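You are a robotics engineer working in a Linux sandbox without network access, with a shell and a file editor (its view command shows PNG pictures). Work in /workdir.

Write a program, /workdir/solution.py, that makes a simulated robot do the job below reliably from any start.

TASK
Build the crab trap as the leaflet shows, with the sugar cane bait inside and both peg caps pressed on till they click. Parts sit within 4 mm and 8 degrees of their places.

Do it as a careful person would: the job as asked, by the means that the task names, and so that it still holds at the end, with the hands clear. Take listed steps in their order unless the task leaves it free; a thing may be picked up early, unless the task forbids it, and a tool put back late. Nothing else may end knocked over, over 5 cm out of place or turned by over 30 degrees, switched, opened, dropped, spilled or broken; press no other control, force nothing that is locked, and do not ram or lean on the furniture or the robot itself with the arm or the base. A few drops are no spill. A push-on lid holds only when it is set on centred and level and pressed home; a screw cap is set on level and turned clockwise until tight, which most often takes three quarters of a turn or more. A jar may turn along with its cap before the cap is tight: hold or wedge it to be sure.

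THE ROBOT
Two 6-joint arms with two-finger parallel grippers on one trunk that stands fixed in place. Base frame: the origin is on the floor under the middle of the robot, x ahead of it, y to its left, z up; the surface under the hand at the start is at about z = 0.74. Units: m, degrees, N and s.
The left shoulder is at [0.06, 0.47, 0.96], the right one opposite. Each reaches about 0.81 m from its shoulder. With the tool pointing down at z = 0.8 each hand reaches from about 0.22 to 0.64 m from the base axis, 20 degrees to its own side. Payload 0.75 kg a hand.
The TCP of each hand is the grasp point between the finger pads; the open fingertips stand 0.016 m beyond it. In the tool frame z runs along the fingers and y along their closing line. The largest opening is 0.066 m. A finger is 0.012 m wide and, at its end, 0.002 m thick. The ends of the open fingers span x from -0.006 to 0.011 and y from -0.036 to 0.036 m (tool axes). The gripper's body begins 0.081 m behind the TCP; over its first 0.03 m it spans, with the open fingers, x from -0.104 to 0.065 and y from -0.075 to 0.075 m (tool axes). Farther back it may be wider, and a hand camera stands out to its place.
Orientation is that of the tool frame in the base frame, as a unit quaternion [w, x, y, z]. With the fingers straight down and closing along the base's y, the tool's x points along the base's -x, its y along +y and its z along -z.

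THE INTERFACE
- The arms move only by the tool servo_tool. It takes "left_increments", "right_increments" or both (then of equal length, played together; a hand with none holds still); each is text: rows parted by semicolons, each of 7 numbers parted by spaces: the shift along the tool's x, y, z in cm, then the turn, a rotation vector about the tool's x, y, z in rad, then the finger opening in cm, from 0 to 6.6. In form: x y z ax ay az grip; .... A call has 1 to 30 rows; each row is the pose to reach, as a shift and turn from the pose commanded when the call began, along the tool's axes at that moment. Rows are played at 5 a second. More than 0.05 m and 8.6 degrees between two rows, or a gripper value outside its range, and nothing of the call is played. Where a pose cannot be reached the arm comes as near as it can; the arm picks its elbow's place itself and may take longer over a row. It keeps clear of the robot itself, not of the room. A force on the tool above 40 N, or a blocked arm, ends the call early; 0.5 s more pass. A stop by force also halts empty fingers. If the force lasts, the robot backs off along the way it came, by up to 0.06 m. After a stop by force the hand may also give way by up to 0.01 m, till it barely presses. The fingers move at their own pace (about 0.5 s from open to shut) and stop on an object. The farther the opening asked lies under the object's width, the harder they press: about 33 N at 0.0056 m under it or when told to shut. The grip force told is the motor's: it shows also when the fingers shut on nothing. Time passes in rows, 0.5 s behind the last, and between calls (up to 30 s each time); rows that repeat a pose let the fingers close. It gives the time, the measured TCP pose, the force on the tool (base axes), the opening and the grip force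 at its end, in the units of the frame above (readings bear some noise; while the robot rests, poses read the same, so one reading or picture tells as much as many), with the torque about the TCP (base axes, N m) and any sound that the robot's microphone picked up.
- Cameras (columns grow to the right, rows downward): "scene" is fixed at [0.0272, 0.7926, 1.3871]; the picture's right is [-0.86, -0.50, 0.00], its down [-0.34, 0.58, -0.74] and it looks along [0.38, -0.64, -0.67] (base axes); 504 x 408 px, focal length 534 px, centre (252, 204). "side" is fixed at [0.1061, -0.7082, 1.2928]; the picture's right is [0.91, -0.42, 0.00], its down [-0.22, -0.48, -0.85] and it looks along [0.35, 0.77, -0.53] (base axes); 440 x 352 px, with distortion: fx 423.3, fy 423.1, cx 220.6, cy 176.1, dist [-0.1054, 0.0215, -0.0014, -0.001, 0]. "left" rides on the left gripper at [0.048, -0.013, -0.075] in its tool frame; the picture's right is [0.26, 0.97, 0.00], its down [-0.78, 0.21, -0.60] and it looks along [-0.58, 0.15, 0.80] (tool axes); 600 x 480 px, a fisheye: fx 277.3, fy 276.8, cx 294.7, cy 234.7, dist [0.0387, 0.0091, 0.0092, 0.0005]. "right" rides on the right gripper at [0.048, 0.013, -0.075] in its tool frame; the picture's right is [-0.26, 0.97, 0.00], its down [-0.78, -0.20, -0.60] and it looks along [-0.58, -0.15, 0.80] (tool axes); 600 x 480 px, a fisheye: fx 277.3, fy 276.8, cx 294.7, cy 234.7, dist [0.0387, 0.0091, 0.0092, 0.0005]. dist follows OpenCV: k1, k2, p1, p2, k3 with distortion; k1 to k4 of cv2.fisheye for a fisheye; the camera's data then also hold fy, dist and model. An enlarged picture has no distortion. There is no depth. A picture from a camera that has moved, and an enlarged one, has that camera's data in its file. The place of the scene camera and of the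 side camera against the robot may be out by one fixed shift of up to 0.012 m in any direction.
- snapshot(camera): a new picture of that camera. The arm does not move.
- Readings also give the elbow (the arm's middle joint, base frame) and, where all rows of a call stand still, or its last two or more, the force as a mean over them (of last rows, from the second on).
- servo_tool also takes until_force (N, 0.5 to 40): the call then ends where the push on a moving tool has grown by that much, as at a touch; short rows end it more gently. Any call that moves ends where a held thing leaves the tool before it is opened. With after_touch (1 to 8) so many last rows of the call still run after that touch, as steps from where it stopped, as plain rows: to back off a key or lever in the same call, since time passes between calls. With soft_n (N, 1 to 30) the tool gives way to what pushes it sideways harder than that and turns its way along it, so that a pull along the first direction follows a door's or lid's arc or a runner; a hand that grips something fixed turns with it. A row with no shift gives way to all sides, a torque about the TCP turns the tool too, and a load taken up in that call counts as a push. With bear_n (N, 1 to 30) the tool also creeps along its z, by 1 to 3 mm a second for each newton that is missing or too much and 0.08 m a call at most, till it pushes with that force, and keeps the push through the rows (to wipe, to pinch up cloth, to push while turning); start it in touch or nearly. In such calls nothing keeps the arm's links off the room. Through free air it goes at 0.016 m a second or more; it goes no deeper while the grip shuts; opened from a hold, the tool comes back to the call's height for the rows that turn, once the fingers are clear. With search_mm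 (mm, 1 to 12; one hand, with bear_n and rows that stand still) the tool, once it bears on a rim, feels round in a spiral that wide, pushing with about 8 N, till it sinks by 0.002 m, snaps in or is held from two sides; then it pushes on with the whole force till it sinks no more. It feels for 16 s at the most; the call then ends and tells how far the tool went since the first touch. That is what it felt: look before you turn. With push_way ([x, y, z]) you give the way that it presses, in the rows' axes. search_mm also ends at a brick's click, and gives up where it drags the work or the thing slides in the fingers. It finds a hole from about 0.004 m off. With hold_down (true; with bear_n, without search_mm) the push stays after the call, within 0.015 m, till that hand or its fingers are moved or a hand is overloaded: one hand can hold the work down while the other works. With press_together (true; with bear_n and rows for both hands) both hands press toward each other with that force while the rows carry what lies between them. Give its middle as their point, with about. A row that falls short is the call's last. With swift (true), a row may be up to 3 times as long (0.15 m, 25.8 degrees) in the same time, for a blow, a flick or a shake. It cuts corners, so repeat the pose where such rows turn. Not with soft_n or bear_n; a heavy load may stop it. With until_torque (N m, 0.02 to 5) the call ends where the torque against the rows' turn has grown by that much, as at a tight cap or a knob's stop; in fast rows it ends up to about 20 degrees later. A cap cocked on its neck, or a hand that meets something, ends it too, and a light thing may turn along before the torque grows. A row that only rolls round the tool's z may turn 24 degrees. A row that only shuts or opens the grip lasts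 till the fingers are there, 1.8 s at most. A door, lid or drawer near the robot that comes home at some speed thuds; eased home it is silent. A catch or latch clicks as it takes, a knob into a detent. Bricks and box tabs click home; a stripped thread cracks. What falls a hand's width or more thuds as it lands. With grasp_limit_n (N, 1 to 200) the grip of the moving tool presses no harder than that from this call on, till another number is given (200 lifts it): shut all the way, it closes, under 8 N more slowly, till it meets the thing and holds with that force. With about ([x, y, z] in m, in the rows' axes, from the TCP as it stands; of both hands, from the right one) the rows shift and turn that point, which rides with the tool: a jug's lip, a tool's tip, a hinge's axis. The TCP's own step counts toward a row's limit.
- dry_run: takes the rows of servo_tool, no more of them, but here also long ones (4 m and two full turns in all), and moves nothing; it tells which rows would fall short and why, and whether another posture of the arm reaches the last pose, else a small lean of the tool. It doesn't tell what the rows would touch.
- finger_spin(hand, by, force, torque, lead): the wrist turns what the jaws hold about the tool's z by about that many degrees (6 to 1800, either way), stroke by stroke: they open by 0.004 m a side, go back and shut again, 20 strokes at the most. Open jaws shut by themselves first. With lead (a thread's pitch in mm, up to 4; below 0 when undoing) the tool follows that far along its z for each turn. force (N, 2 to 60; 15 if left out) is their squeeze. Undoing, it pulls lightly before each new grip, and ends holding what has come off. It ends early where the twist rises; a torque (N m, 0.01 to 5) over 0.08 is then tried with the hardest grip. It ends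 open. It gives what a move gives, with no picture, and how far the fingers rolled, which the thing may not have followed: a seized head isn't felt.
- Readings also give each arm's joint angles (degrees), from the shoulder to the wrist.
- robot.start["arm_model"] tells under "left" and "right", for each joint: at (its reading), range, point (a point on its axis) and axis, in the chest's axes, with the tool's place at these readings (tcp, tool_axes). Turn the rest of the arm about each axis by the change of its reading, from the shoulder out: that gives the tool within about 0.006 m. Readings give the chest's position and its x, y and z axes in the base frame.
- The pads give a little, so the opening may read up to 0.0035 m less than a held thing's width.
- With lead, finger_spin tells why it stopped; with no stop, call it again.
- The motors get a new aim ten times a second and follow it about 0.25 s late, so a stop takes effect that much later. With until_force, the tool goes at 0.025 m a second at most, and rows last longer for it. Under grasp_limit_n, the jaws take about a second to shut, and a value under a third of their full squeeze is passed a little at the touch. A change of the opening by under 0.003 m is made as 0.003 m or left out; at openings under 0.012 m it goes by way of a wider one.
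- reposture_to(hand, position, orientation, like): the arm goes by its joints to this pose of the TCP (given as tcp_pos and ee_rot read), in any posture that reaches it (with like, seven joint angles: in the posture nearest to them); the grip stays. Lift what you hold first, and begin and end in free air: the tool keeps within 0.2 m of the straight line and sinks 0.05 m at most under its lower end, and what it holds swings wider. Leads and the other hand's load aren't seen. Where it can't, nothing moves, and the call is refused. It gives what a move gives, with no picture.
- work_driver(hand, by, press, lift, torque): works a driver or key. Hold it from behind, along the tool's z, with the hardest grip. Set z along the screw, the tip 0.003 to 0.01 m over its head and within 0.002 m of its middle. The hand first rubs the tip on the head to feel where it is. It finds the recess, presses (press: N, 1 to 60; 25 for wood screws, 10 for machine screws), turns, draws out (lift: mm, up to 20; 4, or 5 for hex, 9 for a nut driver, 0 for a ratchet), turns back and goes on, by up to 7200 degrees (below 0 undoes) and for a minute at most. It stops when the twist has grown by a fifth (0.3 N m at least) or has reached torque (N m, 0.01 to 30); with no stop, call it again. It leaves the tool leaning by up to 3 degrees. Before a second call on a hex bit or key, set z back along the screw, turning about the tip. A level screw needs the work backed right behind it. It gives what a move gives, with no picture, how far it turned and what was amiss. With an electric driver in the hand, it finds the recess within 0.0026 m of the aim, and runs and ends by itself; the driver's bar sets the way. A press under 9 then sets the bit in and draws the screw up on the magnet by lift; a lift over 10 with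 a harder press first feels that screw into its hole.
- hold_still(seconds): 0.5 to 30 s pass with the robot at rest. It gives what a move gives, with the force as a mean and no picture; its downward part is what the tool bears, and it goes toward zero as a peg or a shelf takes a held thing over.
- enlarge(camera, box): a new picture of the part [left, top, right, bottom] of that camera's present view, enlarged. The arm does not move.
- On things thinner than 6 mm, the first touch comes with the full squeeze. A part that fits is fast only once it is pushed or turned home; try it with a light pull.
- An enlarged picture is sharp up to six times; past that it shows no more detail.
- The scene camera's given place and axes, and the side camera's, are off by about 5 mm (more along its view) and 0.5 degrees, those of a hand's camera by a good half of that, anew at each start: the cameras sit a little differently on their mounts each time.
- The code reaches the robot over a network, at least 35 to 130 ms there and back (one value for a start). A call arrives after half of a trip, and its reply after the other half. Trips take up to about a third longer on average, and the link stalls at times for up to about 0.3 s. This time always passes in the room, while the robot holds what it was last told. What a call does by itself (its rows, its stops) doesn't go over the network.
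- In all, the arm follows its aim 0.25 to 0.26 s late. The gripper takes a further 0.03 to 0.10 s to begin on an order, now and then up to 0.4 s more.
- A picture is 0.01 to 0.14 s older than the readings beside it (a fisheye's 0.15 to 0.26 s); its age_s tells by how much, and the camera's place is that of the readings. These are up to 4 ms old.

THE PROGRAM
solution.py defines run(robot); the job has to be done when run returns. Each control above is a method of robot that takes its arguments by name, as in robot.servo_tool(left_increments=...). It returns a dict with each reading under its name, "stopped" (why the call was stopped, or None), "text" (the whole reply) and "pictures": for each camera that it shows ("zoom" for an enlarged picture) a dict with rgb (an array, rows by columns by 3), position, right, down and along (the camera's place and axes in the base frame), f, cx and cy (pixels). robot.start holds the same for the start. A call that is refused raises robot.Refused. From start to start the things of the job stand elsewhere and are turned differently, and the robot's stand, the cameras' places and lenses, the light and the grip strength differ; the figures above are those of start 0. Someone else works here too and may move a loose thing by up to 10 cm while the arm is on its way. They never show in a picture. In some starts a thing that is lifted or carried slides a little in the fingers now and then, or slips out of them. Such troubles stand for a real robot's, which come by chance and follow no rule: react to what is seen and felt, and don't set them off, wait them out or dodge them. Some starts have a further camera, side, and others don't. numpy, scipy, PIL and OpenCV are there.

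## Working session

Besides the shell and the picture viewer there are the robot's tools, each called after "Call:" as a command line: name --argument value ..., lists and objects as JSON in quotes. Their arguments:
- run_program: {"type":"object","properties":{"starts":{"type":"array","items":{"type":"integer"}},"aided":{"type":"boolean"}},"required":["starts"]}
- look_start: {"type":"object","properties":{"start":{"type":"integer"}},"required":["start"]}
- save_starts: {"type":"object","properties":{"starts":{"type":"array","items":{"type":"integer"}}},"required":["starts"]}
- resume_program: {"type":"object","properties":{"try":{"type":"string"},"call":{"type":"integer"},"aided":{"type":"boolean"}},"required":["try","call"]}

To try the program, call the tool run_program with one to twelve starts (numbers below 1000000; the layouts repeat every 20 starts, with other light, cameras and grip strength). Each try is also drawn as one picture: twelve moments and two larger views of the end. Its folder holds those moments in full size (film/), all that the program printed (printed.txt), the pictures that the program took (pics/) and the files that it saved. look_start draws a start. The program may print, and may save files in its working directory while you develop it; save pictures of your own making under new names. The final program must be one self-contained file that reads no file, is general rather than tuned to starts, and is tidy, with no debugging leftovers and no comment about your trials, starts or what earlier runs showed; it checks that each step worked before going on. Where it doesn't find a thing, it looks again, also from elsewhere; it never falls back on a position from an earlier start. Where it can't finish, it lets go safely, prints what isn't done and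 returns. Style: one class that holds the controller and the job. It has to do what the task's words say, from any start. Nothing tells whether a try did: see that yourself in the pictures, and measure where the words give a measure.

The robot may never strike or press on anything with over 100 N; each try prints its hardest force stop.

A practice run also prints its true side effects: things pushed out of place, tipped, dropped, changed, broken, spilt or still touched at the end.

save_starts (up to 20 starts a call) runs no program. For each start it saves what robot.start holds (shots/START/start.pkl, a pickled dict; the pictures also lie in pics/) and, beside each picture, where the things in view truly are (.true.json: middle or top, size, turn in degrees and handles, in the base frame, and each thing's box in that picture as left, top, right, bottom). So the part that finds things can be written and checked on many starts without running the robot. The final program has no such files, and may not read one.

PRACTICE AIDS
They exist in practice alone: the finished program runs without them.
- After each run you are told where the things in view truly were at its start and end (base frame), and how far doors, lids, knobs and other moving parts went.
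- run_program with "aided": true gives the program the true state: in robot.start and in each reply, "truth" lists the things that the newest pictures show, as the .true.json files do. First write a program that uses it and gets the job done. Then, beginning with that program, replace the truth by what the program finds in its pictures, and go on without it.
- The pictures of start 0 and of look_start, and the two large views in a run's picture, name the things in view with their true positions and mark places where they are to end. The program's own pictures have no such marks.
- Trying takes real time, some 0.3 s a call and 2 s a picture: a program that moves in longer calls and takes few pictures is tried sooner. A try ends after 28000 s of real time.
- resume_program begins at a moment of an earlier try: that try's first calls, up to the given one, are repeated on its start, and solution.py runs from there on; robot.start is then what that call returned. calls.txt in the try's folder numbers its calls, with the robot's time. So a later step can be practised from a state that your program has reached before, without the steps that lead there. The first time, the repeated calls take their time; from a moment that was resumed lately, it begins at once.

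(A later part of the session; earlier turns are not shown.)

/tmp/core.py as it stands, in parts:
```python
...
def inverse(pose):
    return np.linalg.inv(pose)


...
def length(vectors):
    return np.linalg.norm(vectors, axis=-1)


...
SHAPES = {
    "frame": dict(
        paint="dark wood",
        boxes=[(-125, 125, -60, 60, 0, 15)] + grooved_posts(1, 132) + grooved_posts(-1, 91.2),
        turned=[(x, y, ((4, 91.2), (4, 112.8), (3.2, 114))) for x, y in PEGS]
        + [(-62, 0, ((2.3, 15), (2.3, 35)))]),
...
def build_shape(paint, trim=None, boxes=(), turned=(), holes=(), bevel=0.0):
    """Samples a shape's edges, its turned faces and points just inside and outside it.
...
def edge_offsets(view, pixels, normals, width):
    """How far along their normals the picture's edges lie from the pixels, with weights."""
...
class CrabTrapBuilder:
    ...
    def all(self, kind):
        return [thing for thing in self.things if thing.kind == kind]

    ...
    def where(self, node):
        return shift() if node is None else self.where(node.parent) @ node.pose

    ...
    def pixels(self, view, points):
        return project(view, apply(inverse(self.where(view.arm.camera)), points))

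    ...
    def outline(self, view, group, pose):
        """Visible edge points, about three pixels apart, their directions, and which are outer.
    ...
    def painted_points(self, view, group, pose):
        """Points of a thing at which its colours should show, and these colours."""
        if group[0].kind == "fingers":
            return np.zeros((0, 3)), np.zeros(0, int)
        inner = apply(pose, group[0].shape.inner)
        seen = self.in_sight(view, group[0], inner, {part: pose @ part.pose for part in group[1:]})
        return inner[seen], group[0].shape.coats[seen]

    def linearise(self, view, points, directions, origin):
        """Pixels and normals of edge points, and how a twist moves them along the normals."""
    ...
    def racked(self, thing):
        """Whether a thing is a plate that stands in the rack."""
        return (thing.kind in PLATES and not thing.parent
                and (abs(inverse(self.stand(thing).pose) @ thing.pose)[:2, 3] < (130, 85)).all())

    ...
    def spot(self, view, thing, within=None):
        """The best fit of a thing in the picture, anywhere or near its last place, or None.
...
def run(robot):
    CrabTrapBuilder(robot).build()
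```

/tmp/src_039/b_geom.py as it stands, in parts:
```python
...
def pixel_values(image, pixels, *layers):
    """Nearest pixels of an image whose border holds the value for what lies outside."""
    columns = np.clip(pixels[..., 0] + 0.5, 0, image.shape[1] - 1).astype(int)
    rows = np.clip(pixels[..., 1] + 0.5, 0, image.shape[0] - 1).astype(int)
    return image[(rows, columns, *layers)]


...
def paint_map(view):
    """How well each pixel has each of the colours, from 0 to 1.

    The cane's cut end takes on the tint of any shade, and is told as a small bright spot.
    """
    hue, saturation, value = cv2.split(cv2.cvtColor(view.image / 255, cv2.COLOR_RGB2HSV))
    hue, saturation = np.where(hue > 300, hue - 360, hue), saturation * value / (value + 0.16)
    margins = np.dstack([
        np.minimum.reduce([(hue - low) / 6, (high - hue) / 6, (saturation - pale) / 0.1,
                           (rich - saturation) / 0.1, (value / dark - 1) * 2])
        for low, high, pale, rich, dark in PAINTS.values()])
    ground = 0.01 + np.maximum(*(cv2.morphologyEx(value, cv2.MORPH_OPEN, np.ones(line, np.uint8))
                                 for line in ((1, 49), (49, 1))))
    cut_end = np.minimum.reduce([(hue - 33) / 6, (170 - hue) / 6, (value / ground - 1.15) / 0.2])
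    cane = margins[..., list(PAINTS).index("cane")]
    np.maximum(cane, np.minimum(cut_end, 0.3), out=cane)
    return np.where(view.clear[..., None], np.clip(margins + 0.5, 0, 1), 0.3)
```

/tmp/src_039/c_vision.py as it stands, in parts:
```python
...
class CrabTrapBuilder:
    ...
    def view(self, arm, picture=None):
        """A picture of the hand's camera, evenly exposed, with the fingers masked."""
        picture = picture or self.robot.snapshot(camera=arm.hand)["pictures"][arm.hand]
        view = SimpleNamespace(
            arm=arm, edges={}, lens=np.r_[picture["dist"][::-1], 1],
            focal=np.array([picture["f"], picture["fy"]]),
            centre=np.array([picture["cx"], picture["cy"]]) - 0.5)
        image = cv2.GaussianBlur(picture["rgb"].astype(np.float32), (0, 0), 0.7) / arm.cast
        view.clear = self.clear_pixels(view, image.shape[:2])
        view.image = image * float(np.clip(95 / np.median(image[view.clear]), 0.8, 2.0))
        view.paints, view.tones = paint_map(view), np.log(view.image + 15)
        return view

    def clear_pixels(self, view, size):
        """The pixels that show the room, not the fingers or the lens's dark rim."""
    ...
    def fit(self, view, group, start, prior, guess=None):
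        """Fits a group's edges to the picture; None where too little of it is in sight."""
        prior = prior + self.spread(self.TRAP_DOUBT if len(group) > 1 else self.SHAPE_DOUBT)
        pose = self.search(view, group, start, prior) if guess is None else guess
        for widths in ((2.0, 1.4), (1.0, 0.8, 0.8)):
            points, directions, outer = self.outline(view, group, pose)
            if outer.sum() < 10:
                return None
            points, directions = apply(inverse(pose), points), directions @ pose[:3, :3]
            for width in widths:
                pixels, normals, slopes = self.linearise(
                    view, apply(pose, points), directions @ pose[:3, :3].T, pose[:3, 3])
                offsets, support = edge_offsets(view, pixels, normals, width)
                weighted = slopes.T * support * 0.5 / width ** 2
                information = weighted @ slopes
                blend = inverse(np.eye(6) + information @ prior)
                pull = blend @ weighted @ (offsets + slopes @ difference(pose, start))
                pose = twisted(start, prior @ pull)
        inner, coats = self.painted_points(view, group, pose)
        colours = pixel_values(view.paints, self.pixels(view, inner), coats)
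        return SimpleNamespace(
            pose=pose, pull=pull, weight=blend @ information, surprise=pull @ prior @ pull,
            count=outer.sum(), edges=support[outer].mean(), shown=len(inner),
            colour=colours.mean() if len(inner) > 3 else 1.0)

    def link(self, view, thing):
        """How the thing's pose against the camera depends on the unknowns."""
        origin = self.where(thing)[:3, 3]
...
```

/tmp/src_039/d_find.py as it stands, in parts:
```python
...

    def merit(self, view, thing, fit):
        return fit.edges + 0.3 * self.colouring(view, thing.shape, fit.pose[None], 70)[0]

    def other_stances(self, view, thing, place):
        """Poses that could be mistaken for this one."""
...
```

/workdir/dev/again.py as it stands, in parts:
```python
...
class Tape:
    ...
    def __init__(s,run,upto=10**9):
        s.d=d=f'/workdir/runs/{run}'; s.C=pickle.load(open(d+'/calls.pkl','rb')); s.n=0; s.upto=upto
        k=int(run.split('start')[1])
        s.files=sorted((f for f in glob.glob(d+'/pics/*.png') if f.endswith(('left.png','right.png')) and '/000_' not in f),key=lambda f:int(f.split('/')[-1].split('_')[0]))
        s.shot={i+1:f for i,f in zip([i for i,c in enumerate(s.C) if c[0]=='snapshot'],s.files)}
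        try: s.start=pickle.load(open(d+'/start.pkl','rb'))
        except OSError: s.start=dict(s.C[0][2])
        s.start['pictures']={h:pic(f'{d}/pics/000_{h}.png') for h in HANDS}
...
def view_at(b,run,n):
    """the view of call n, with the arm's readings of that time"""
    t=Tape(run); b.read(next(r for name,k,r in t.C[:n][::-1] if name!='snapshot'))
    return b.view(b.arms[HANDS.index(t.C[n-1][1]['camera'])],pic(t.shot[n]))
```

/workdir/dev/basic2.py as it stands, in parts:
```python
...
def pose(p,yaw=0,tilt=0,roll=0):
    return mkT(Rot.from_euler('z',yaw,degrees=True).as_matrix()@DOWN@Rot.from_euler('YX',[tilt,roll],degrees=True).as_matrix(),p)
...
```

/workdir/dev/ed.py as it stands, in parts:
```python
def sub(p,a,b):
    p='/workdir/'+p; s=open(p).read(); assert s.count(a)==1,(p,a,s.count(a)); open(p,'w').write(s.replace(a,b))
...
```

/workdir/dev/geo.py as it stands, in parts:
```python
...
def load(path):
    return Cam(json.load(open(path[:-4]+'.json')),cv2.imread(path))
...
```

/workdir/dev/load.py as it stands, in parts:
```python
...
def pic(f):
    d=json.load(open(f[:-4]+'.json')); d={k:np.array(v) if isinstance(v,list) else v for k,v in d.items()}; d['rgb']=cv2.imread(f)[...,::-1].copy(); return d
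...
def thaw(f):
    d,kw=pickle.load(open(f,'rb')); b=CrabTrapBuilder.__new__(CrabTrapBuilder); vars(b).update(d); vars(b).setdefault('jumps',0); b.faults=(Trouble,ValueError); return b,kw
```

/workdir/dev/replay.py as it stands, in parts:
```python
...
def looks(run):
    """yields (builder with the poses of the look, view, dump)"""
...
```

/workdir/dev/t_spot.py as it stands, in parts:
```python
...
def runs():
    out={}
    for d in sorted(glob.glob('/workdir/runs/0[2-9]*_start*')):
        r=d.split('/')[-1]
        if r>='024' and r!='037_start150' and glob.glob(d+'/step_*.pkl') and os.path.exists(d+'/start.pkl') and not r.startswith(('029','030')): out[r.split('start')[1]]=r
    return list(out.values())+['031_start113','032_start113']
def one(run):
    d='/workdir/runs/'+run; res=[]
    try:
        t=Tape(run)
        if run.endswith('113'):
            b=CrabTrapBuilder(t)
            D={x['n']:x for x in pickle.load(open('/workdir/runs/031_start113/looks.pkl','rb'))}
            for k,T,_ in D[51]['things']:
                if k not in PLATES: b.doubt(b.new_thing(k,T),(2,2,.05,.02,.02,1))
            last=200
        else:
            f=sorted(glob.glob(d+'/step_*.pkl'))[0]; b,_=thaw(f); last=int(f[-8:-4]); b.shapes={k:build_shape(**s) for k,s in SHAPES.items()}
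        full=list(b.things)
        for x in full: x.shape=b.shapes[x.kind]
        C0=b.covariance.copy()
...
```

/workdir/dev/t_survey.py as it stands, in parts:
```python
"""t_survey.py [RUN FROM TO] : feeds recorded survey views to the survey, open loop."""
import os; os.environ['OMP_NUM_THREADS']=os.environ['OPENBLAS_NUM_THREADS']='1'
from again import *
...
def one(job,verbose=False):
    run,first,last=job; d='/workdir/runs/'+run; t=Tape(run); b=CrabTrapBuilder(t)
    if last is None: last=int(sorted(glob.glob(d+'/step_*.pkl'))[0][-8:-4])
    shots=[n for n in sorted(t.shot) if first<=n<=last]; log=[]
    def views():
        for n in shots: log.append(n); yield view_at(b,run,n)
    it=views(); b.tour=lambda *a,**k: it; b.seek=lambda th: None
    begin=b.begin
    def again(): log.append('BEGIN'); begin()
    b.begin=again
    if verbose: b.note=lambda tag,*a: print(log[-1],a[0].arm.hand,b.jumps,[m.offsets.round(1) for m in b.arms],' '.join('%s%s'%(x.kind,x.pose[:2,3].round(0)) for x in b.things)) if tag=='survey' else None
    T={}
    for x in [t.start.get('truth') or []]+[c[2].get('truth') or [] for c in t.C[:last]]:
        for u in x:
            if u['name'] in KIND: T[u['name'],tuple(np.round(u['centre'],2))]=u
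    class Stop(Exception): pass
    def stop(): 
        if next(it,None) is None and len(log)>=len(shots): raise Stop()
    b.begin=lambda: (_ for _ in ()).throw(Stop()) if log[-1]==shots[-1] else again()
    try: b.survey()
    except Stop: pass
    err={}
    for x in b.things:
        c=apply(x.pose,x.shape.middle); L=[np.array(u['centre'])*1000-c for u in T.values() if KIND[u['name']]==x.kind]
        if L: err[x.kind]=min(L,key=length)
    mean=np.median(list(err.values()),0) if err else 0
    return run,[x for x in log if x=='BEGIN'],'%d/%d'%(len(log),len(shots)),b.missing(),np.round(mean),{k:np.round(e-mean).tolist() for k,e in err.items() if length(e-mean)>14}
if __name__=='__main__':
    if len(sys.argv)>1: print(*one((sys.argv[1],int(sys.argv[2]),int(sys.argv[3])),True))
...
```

```bash
cd /workdir; cat dev/again.py; cat > dev/t_slot.py <<'E'
"""Spots racked plates in recorded views, and records measures of true and false fits."""
import os; os.environ['OMP_NUM_THREADS']=os.environ['OPENBLAS_NUM_THREADS']='1'
from again import *
from multiprocessing import Pool
from scipy.spatial import cKDTree
cv2.setNumThreads(1)
def one(run):
    d='/workdir/runs/'+run; res=[]
    try:
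        t=Tape(run); L=pickle.load(open(d+'/looks.pkl','rb'))
        b,_=thaw(sorted(glob.glob(d+'/step_*.pkl'))[0]); b.shapes={k:build_shape(**s) for k,s in SHAPES.items()}
        first=int(sorted(glob.glob(d+'/step_*.pkl'))[0][-8:-4])
        for x in b.things: x.shape=b.shapes[x.kind]
        home={x:inverse(b.all('rack')[0].pose)@x.pose for x in b.things if x.kind in('grille','door')}
        C0=b.covariance.copy(); count=0
        for D in L:
            if D['n']<=first or D['hand']!='right' or len(D['things'])!=len(b.things): continue
            for x,(k,P,h) in zip(b.things,D['things']): x.pose=P; x.parent=None
            if not b.racked(b.all('grille')[0]) or b.all('grille')[0].pose[2,3]>760: break
            v=view_at(b,run,D['n']); a=v.arm
            a.camera.pose=inverse(b.where(a.tool))@D['cam']
            b.covariance=C0*0.3
            rack=b.all('rack')[0]
            if length((D['cam']-rack.pose)[:3,3])>420: continue
            count+=1
            if count%2 and not run.endswith('248'): continue
            g=b.all('grille')[0]; true=rack.pose@home[g]; got=[]
            b.note=lambda tag,*a: got.extend(a[2]) if tag=='spot' else None
            b.spot(v,g)
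            keep=b.things; b.things=[x for x in keep if x is not g]
            rp,rd,_=b.outline(v,[rack],rack.pose); 
            if len(rp)>10: rpx,rn,_=b.linearise(v,rp,rd,rack.pose[:3,3])
            b.things=keep
            for f in got[:4]:
                p,dr,outer=b.outline(v,[g],f.pose); px,nm,_=b.linearise(v,p,dr,f.pose[:3,3]); _,s=edge_offsets(v,px,nm,.8)
                same=np.zeros(len(px),bool)
                if len(rp)>10:
                    df=px[:,None]-rpx[None]; same=((abs((df*nm[:,None]).sum(2))<1.5)&(length(df)<5)&(abs(nm@rn.T)>.95)).any(1)
                A=(nm.T*s)@nm; B=nm.T@nm+2*np.eye(2); weak=np.linalg.eigvals(np.linalg.solve(B,A+np.eye(2))).real.min()
                up=abs(dr[:,2])>.7
                res.append((run,D['n'],length((f.place-true)[:2,3]),f.merit,f.count,f.edges,f.colour,same.mean(),s[~same].mean() if (~same).any() else 0,weak,s[up].mean() if up.any() else -1,f is got[0]))
    except Exception as e:
        import traceback; print(run,traceback.format_exc()[-400:])
    return res
if __name__=='__main__':
    R=[d.split('/')[-1] for d in sorted(glob.glob('/workdir/runs/04[08]_start*')+glob.glob('/workdir/runs/038_start*')) if glob.glob(d+'/step_*.pkl')]
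    t0=time.time()
    with Pool(2) as p: res=sum(p.map(one,R,1),[])
    pickle.dump(res,open('/tmp/slot.pkl','wb')); print(len(R),len(res),time.time()-t0)
E
timeout 560 python3 dev/t_slot.py
```

```text
"""Replays a recorded run offline: again(run) gives a builder whose robot answers from the record."""
from load import *
class End(Exception): pass
class Tape:
    class Refused(Exception): pass
    def __init__(s,run,upto=10**9):
        s.d=d=f'/workdir/runs/{run}'; s.C=pickle.load(open(d+'/calls.pkl','rb')); s.n=0; s.upto=upto
        k=int(run.split('start')[1])
        s.files=sorted((f for f in glob.glob(d+'/pics/*.png') if f.endswith(('left.png','right.png')) and '/000_' not in f),key=lambda f:int(f.split('/')[-1].split('_')[0]))
        s.shot={i+1:f for i,f in zip([i for i,c in enumerate(s.C) if c[0]=='snapshot'],s.files)}
        try: s.start=pickle.load(open(d+'/start.pkl','rb'))
        except OSError: s.start=dict(s.C[0][2])
        s.start['pictures']={h:pic(f'{d}/pics/000_{h}.png') for h in HANDS}
    def __getattr__(s,name):
        def call(**kw):
            if s.n>=min(s.upto,len(s.C)): raise End()
            n,k,r=s.C[s.n]; s.n+=1
            if n!=name: raise End('diverged at %d'%s.n)
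            if n=='snapshot': r={**r,'pictures':{k['camera']:pic(s.shot[s.n])}}
            return r
        return call
def view_at(b,run,n):
    """the view of call n, with the arm's readings of that time"""
    t=Tape(run); b.read(next(r for name,k,r in t.C[:n][::-1] if name!='snapshot'))
    return b.view(b.arms[HANDS.index(t.C[n-1][1]['camera'])],pic(t.shot[n]))
35 680 114.51892638206482
```

```bash
cd /workdir; python3 - <<'E'
import pickle,numpy as np
np.set_printoptions(suppress=True,precision=2,linewidth=170)
R=pickle.load(open('/tmp/slot.pkl','rb'))
A=np.array([r[2:] for r in R],float)
d,merit,count,edges,col,same,fresh,weak,up,top=A.T
margin=merit-.7-.85/np.sqrt(count)
T=(d<12)&(top>0); F=(d>25)&(top>0)
print('true top',T.sum(),'pass',(T&(margin>0)).sum(),'false top',F.sum(),'pass',(F&(margin>0)).sum())
for n,v in dict(merit=merit,same=same,fresh=fresh,weak=weak,up=up).items():
    print(n,'T',np.percentile(v[T&(margin>0)],[1,5,25,50,75,95]),'F',np.percentile(v[F&(margin>-.08)],[5,25,50,75,95,100]))
for r,m,f in zip(R,margin,F):
    if f and m>-.04: print(r[0],r[1],np.array(r[2:],float))
E
```

```text
true top 110 pass 96 false top 90 pass 25
merit T [0.78 0.81 0.85 0.88 0.91 0.97] F [0.71 0.74 0.77 0.82 0.87 0.89]
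same T [0.   0.   0.   0.01 0.09 0.42] F [0.39 0.54 0.64 0.68 0.81 0.84]
fresh T [0.63 0.66 0.72 0.75 0.77 0.8 ] F [0.19 0.25 0.31 0.37 0.57 0.6 ]
weak T [0.35 0.58 0.66 0.7  0.73 0.76] F [0.21 0.3  0.37 0.44 0.49 0.6 ]
up T [0.44 0.63 0.69 0.74 0.78 0.81] F [0.19 0.27 0.33 0.38 0.47 0.55]
038_start156 71 [126.58   0.83  99.     0.67   0.8    0.5    0.6    0.56   0.51   1.  ]
038_start156 84 [125.97   0.79 112.     0.64   0.73   0.42   0.57   0.49   0.45   1.  ]
038_start156 96 [119.64   0.74 136.     0.55   0.85   0.63   0.31   0.44   0.34   1.  ]
038_start156 106 [119.29   0.78 131.     0.59   0.87   0.64   0.3    0.47   0.36   1.  ]
038_start162 232 [102.19   0.75  98.     0.56   1.     0.41   0.19   0.3    0.3    1.  ]
038_start172 86 [117.82   0.89 102.     0.68   0.97   0.72   0.32   0.46   0.38   1.  ]
038_start172 99 [115.82   0.83  94.     0.63   0.97   0.62   0.37   0.43   0.39   1.  ]
038_start172 111 [110.41   0.77 118.     0.59   0.86   0.56   0.31   0.38   0.32   1.  ]
038_start172 121 [109.96   0.75 125.     0.56   0.91   0.56   0.26   0.33   0.28   1.  ]
040_start155 240 [70.59  0.89 99.    0.71  0.71  0.84  0.28  0.35  0.23  1.  ]
040_start232 85 [116.25   0.81  85.     0.6    0.98   0.67   0.37   0.44   0.43   1.  ]
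040_start236 85 [126.     0.78 113.     0.65   0.63   0.51   0.51   0.48   0.44   1.  ]
040_start240 71 [122.48   0.82 111.     0.62   0.88   0.54   0.5    0.4    0.31   1.  ]
040_start240 84 [121.61   0.82 122.     0.64   0.87   0.51   0.55   0.44   0.4    1.  ]
040_start240 98 [114.69   0.83 146.     0.63   0.92   0.64   0.32   0.37   0.33   1.  ]
040_start240 109 [114.45   0.81 152.     0.61   0.93   0.64   0.28   0.25   0.33   1.  ]
048_start242 156 [132.55   0.87  94.     0.7    0.99   0.76   0.38   0.6    0.55   1.  ]
048_start242 218 [ 37.03   0.74 114.     0.63   0.68   0.82   0.38   0.22   0.39   1.  ]
048_start243 90 [125.75   0.75 103.     0.59   0.85   0.36   0.48   0.4    0.26   1.  ]
048_start243 103 [124.53   0.82 120.     0.65   0.84   0.46   0.57   0.41   0.51   1.  ]
048_start243 119 [118.32   0.82 127.     0.6    0.97   0.71   0.34   0.41   0.38   1.  ]
048_start243 130 [118.32   0.82 127.     0.6    0.99   0.67   0.3    0.45   0.34   1.  ]
048_start244 82 [117.87   0.86 108.     0.64   1.     0.76   0.35   0.44   0.38   1.  ]
048_start244 95 [116.4    0.84 100.     0.63   0.99   0.68   0.33   0.41   0.39   1.  ]
048_start244 111 [110.37   0.74 116.     0.58   0.96   0.57   0.27   0.27   0.27   1.  ]
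048_start248 183 [136.49   0.79 149.     0.62   0.94   0.68   0.21   0.2    0.19   1.  ]
048_start248 186 [146.82   0.77 104.     0.61   0.96   0.67   0.28   0.29   0.3    1.  ]
048_start248 188 [159.62   0.75 105.     0.59   0.95   0.66   0.22   0.22   0.21   1.  ]
048_start248 202 [113.4    0.75 136.     0.61   0.93   0.74   0.23   0.25   0.2    1.  ]
048_start248 211 [79.39  0.8  72.    0.65  0.99  0.74  0.3   0.3   0.26  1.  ]
048_start248 233 [92.8   0.83 62.    0.66  0.91  0.73  0.29  0.31  0.32  1.  ]
048_start248 246 [ 69.46   0.75 134.     0.57   0.95   0.75   0.1    0.13   0.08   1.  ]
048_start248 270 [71.95  0.85 89.    0.68  0.83  0.81  0.45  0.48  0.38  1.  ]
048_start250 132 [ 61.98   0.75 119.     0.59   0.85   0.63   0.33   0.45   0.34   1.  ]
048_start258 174 [142.98   0.88  86.     0.71   0.96   0.83   0.21   0.24   0.26   1.  ]
048_start259 100 [123.81   0.81 109.     0.64   0.88   0.49   0.58   0.45   0.43   1.  ]
048_start259 114 [118.51   0.86 114.     0.67   0.99   0.69   0.36   0.43   0.34   1.  ]
048_start259 139 [114.3    0.8  118.     0.63   0.92   0.61   0.36   0.41   0.34   1.  ]
```

```bash
cd /workdir; grep -n "^PAINTS" -A14 src/b_geom.py; python3 - <<'E'
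import sys; sys.path.insert(0,'dev')
from again import *
for run,n in (('048_start248',183),('048_start248',141),('048_start248',270),('048_start255',None)):
    t=Tape(run); L=pickle.load(open(f'runs/{run}/looks.pkl','rb')); b,_=thaw(f'runs/{run}/step_0125.pkl' if n else sorted(glob.glob(f'runs/{run}/step*'))[0])
    F=pickle.load(open(f'runs/{run}/fits.pkl','rb'))
    for n in [n] if n else [f[0] for f in F if f[2]=='grille' and f[6]<.15 and f[5]>.55][:4]:
        D=[d for d in L if d['n']==n][0]; g=b.all('grille')[0]
        v=view_at(b,run,n); v.arm.camera.pose=inverse(b.where(v.arm.tool))@D['cam']
        inner,coats=b.painted_points(v,[g],g.pose); px=b.pixels(v,inner); raw=pic(t.shot[n])['rgb']
        r=pixel_values(raw,px); print(run,n,len(r),np.percentile(r,[10,50,90],axis=0).tolist(),pixel_values(v.paints,px,coats).mean())
E
```

```text
16:PAINTS = {
17-    "dark wood": (6, 32, 0.33, 1.1, 0.05), "wood": (12, 34, 0.3, 1.1, 0.1),
18-    "pale wood": (29, 56, 0.19, 1.1, 0.12), "red": (-12, 18, 0.26, 1.1, 0.15),
19-    "cane": (46, 82, 0.22, 1.1, 0.12), "green": (90, 165, 0.27, 1.1, 0.08),
20-    "blue": (185, 235, 0.32, 1.1, 0.08), "white": (-180, 360, -1, 0.17, 0.4),
21-}
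22-
23-
24-def corners(box):
25-    return np.array(list(itertools.product(*np.reshape(box, (3, 2)))), float)
26-
27-
28-def box_edges(box, step):
29-    """Points along a box's twelve edges, and the axis that each runs along."""
30-    points, axes = [], []
048_start248 183 36 [[249.0, 214.0, 130.5], [255.0, 241.0, 178.5], [255.0, 251.0, 198.5]] 0.05294132
048_start248 141 12 [[254.0, 201.3, 142.1], [255.0, 207.0, 151.0], [255.0, 210.0, 155.7]] 0.083333336
048_start248 270 55 [[132.0, 84.2, 29.4], [254.0, 201.0, 147.0], [255.0, 214.0, 167.8]] 0.4173427
```

```bash
cd /workdir; python3 - <<'E'
import sys; sys.path.insert(0,'dev')
from again import *
for run,n in (('048_start248',183),('048_start248',141),('048_start248',270),('048_start248',276)):
    t=Tape(run); L=pickle.load(open(f'runs/{run}/looks.pkl','rb')); b,_=thaw(f'runs/{run}/step_0125.pkl')
    D=[d for d in L if d['n']==n][0]; g=b.all('grille')[0]
    v=view_at(b,run,n); v.arm.camera.pose=inverse(b.where(v.arm.tool))@D['cam']
    inner,coats=b.painted_points(v,[g],g.pose); px=b.pixels(v,inner)
    r=pixel_values(v.image,px); h=cv2.cvtColor(r[None].astype(np.float32)/255,cv2.COLOR_RGB2HSV)[0]
    print(run,n,v.arm.cast,np.percentile(h,[10,50,90],axis=0).round(2).tolist(),pixel_values(v.paints,px,coats).mean())
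E
```

```text
048_start248 183 [1.21 1.   0.81] [[70.15, 0.12, 0.8], [134.31, 0.15, 0.9], [173.5, 0.21, 0.93]] 0.05294132
048_start248 141 [1.21 1.   0.81] [[43.68, 0.09, 0.69], [51.63, 0.11, 0.69], [56.57, 0.17, 0.69]] 0.083333336
048_start248 270 [1.21 1.   0.81] [[36.97, 0.03, 0.57], [39.6, 0.14, 1.07], [83.16, 0.63, 1.09]] 0.4173427
048_start248 276 [1.21 1.   0.81] [[36.41, 0.26, 0.44], [38.15, 0.35, 0.67], [39.75, 0.53, 0.68]] 0.91881585
```

```bash
cd /workdir; cp -r src /tmp/src_048; (timeout 570 python3 dev/t_spot.py before 2>&1 | cut -c1-260)
```

```text
(no output)
```

```bash
cd /workdir; pkill -f t_spot.py; sed -i "s/    return list(out.values())+\['031_start113','032_start113'\]/    return [r for r in out.values() if r>='037']+['031_start113']/; s/if r>='024' and r!='037_start150'/if r>='024' and r[:3] not in('041','042','043','044','045','046','047') and r!='037_start150'/" dev/t_spot.py; grep -n "return \[r\|r>='024'" dev/t_spot.py | cut -c1-200; python3 dev/t_spot.py before > /tmp/before.txt 2>&1; cut -c1-260 /tmp/before.txt
```

```text
10:        if r>='024' and r[:3] not in('041','042','043','044','045','046','047') and r!='037_start150' and glob.glob(d+'/step_*.pkl') and os.path.exists(d+'/start.pkl') and not r.startswith(('029','
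11:    return [r for r in out.values() if r>='037']+['031_start113']
46 runs 574s
tray    hits 135 (stance wrong 0) near-miss  16 false  0 113: 6 never [] F []
frame   hits 178 (stance wrong 0) near-miss   8 false  0 113: 8 never [] F []
roof    hits 147 (stance wrong 0) near-miss   3 false 38 113: 8 never [] F [('rt148', 10, np.float64(0.8)), ('rt146', 10, np.float64(0.83)), ('rt147', 10, np.float64(0.83)), ('rt149', 10, np.float64(0.83)), ('rt155', 10, np.float64(0.8)), ('rt166', 10, np.floa
rack    hits 134 (stance wrong 0) near-miss   7 false  0 113: 5 never [] F []
board   hits 112 (stance wrong 0) near-miss   9 false  2 113: 0 never ['art166'] F [('rt166', 7, np.float64(0.92)), ('rt166', 10, np.float64(0.98))]
door    hits  69 (stance wrong 0) near-miss   0 false  1 113: 0 never [] F [('rt210', 7, np.float64(0.85))]
grille  hits  82 (stance wrong 0) near-miss   6 false  0 113: 0 never ['art147'] F []
lever   hits 159 (stance wrong 0) near-miss   3 false  1 113: 8 never [] F [('rt236', 12, np.float64(0.84))]
stick   hits 141 (stance wrong 0) near-miss   1 false  0 113: 2 never [] F []
rest    hits 102 (stance wrong 0) near-miss   8 false  0 113: 2 never [] F []
bait    hits 113 (stance wrong 1) near-miss  16 false  0 113: 4 never ['art239'] F []
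cap     hits 128 (stance wrong 3) near-miss  12 false  1 113: 3 never [] F [('rt244', 5, np.float64(0.93))]
```

```bash
cd /workdir; python3 - <<'E'
import sys; sys.path.insert(0,'dev')
from ed import sub
sub('src/c_vision.py','''        colours = pixel_values(view.paints, self.pixels(view, inner), coats)
        return SimpleNamespace(
            pose=pose, pull=pull, weight=blend @ information, surprise=pull @ prior @ pull,
            count=outer.sum(), edges=support[outer].mean(), shown=len(inner),
            colour=colours.mean() if len(inner) > 3 else 1.0)
''','''        colours = pixel_values(view.paints, self.pixels(view, inner), coats)
        upright = support[abs(directions[:, 2]) > 0.7]
        return SimpleNamespace(
            pose=pose, pull=pull, weight=blend @ information, surprise=pull @ prior @ pull,
            count=outer.sum(), edges=support[outer].mean(), shown=len(inner),
            upright=upright.mean() if len(upright) else 0.0,
            colour=colours.mean() if len(inner) > 3 else 1.0)
''')
sub('src/d_find.py','''    def merit(self, view, thing, fit):
        return fit.edges + 0.3''','''    def merit(self, view, thing, fit):
        """How good a fit is. The rack's rails look like all of the grille but its upright edges."""
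        edges = min(fit.edges, fit.upright + 0.1) if thing.kind == "grille" else fit.edges
        return edges + 0.3''')
sub('src/c_vision.py','''        view.clear = self.clear_pixels(view, image.shape[:2])
''','''        view.clear = self.clear_pixels(view, image.shape[:2])
        view.burnt = picture["rgb"].max(2, keepdims=True) > 252
''')
sub('src/b_geom.py','''    The cane's cut end takes on the tint of any shade, and is told as a small bright spot.
''','''    The cane's cut end takes on the tint of any shade, and is told as a small bright spot.
    A pixel that is masked or overexposed may be of any colour.
''')
sub('src/b_geom.py','np.clip(margins + 0.5, 0, 1), 0.3)','np.clip(margins + 0.5, 0.3 * view.burnt, 1), 0.3)')
E
python3 dev/t_slot.py; python3 - <<'E'
import pickle,numpy as np
np.set_printoptions(suppress=True,precision=2,linewidth=170)
R=pickle.load(open('/tmp/slot.pkl','rb'))
A=np.array([r[2:] for r in R],float)
d,merit,count,edges,col,same,fresh,weak,up,top=A.T
margin=merit-.7-.85/np.sqrt(count)
T=(d<12)&(top>0); F=(d>25)&(top>0)
print('true top',T.sum(),'pass',(T&(margin>0)).sum(),'false top',F.sum(),'pass',(F&(margin>0)).sum())
for r,m,f in zip(R,margin,F):
    if f and m>-.02: print(r[0],r[1],np.array(r[2:],float))
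E
```

```text
35 689 138.25284790992737
true top 122 pass 101 false top 84 pass 2
038_start156 71 [126.58   0.77  99.     0.67   0.8    0.5    0.6    0.56   0.51   1.  ]
048_start242 156 [132.57   0.82  92.     0.7    1.     0.75   0.39   0.6    0.55   1.  ]
048_start243 103 [124.53   0.78 120.     0.65   0.84   0.46   0.57   0.41   0.51   1.  ]
```

```bash
cd /workdir; python3 dev/t_spot.py after > /tmp/after.txt 2>&1; cut -c1-230 /tmp/after.txt
```

```text
Still running in the background as job /tmp/bash_jobs.1000/d559956ddffa (pid 16300).
```

```bash
cd /workdir; cut -c1-230 /tmp/after.txt
```

```text
46 runs 660s
tray    hits 136 (stance wrong 0) near-miss  15 false  0 113: 6 never [] F []
frame   hits 178 (stance wrong 0) near-miss  10 false  0 113: 8 never [] F []
roof    hits 147 (stance wrong 0) near-miss   3 false 39 113: 8 never [] F [('rt148', 10, np.float64(0.8)), ('rt146', 10, np.float64(0.83)), ('rt147', 10, np.float64(0.83)), ('rt149', 10, np.float64(0.83)), ('rt155', 10, np.float6
rack    hits 135 (stance wrong 0) near-miss   6 false  0 113: 5 never [] F []
board   hits 112 (stance wrong 0) near-miss   7 false  2 113: 0 never ['art166'] F [('rt166', 7, np.float64(0.92)), ('rt166', 10, np.float64(0.98))]
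door    hits  68 (stance wrong 0) near-miss   1 false  1 113: 0 never [] F [('rt210', 7, np.float64(0.85))]
grille  hits  82 (stance wrong 0) near-miss   6 false  0 113: 0 never ['art147'] F []
lever   hits 160 (stance wrong 0) near-miss   2 false  1 113: 8 never [] F [('rt236', 12, np.float64(0.84))]
stick   hits 141 (stance wrong 0) near-miss   1 false  0 113: 2 never [] F []
rest    hits 102 (stance wrong 0) near-miss   8 false  0 113: 2 never [] F []
bait    hits 113 (stance wrong 1) near-miss  16 false  0 113: 4 never ['art239'] F []
cap     hits 127 (stance wrong 3) near-miss  13 false  1 113: 3 never [] F [('rt244', 5, np.float64(0.93))]
```

```bash
cd /workdir; cat dev/final.py; python3 dev/final.py; wc solution.py; cp solution.py /tmp/final_049.py; cp -r src /tmp/src_049; diff /tmp/final_039.py solution.py; grep -n "note\|print(\|open(\|truth" solution.py; python3 -m pyflakes solution.py 2>&1 | head; tail -8 solution.py
```

```text
"""Writes the clean solution.py: the sources without the development hooks."""
import glob,re,sys,ast
src=''.join(open(f).read() for f in sorted(glob.glob('/workdir/src/[a-y]_*.py')))
src=src.replace('''
    def note(self, *what):
        pass
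''','')
src=re.sub(r'^ *self\.note\(.*\)\n','',src,flags=re.M)
src=re.sub(r'\n\n\n+(    # ----)',r'\n\n\1',src)
src=re.sub(r'\n+(class Trouble|def run\()',r'\n\n\n\1',src)
assert 'note' not in src
ast.parse(src)
out=sys.argv[1] if len(sys.argv)>1 else '/workdir/solution.py'
open(out,'w').write(src)
print(len(src.splitlines()),'lines; long:',[i+1 for i,l in enumerate(src.splitlines()) if len(l)>100])
2404 lines; long: []
  2404  14460 120918 solution.py
587a588
>     A pixel that is masked or overexposed may be of any colour.
600c601
<     return np.where(view.clear[..., None], np.clip(margins + 0.5, 0, 1), 0.3)
---
>     return np.where(view.clear[..., None], np.clip(margins + 0.5, 0.3 * view.burnt, 1), 0.3)
776a778
>         view.burnt = picture["rgb"].max(2, keepdims=True) > 252
919a922
>         upright = support[abs(directions[:, 2]) > 0.7]
922a926
>             upright=upright.mean() if len(upright) else 0.0,
1127c1131,1133
<         return fit.edges + 0.3 * self.colouring(view, thing.shape, fit.pose[None], 70)[0]
---
>         """How good a fit is. The rack's rails look like all of the grille but its upright edges."""
>         edges = min(fit.edges, fit.upright + 0.1) if thing.kind == "grille" else fit.edges
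>         return edges + 0.3 * self.colouring(view, thing.shape, fit.pose[None], 70)[0]
1784c1790,1791
<                 table = self.fitting_costs(ways, GATES[kind][0].rim + 28, frames)
---
>                 lead = GATES[kind][0].rim + 28
>                 table = self.fitting_costs(ways, lead, frames)
1786c1793,1794
<                 gaps = clearance(tools, BODY_BALLS, self.surroundings()) - ROBOT_GUARD
---
>                 gaps = np.min([clearance(shift(z=lift) @ tools, BODY_BALLS, self.surroundings())
>                                for lift in (0, lead / 2, lead)], axis=0) - ROBOT_GUARD
1895a1904
>         The soft arm is led ahead by as much as it lags, and a stretch that fell short is repeated.
1901c1910
<         lag = 4.0
---
>         lag, repeats = 4.0, 0
1909c1918,1919
<                 lag = np.clip(lag + 0.7 * ahead @ (goal - self.where(arm.tool)[:3, 3]), 0, 14)
---
>                 short = ahead @ (goal - self.where(arm.tool)[:3, 3])
>                 lag = np.clip(lag + 0.7 * short, 0, 24)
1918a1929,1930
>                 if short > 9 and len(route) == 1 and repeats < 2:
>                     route, repeats = np.r_[route, route], repeats + 1
2013d2024
<         self.withdraw(arm, 36)
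2014a2026
>             self.ease_out(arm, 36)
2015a2028,2037
>         else:
>             self.withdraw(arm, 36)
> 
>     def ease_out(self, arm, height):
>         """Lifts a gently held part in small steps, between which the jaws can follow it."""
>         start = self.where(arm.tool)
>         for lift in np.arange(4, self.headroom(arm, start, height + 28), 4):
>             self.follow(arm, [self.angles(arm, shift(z=lift) @ start)], rest=1)
>             if (self.where(arm.tool) - start)[2, 3] > height - 4:
>                 return
2394:            print(f"Not in place: {', '.join(amiss)}." if amiss else "The crab trap is built.")
2396:            print(f"Stopped, because {trouble}. Not fitted: {', '.join(self.steps_left())}.")
python3.13: No module named pyflakes
            with contextlib.suppress(*self.faults):
                self.free_hands()
        with contextlib.suppress(*self.faults):
            self.make_way(None)


def run(robot):
    CrabTrapBuilder(robot).build()
```

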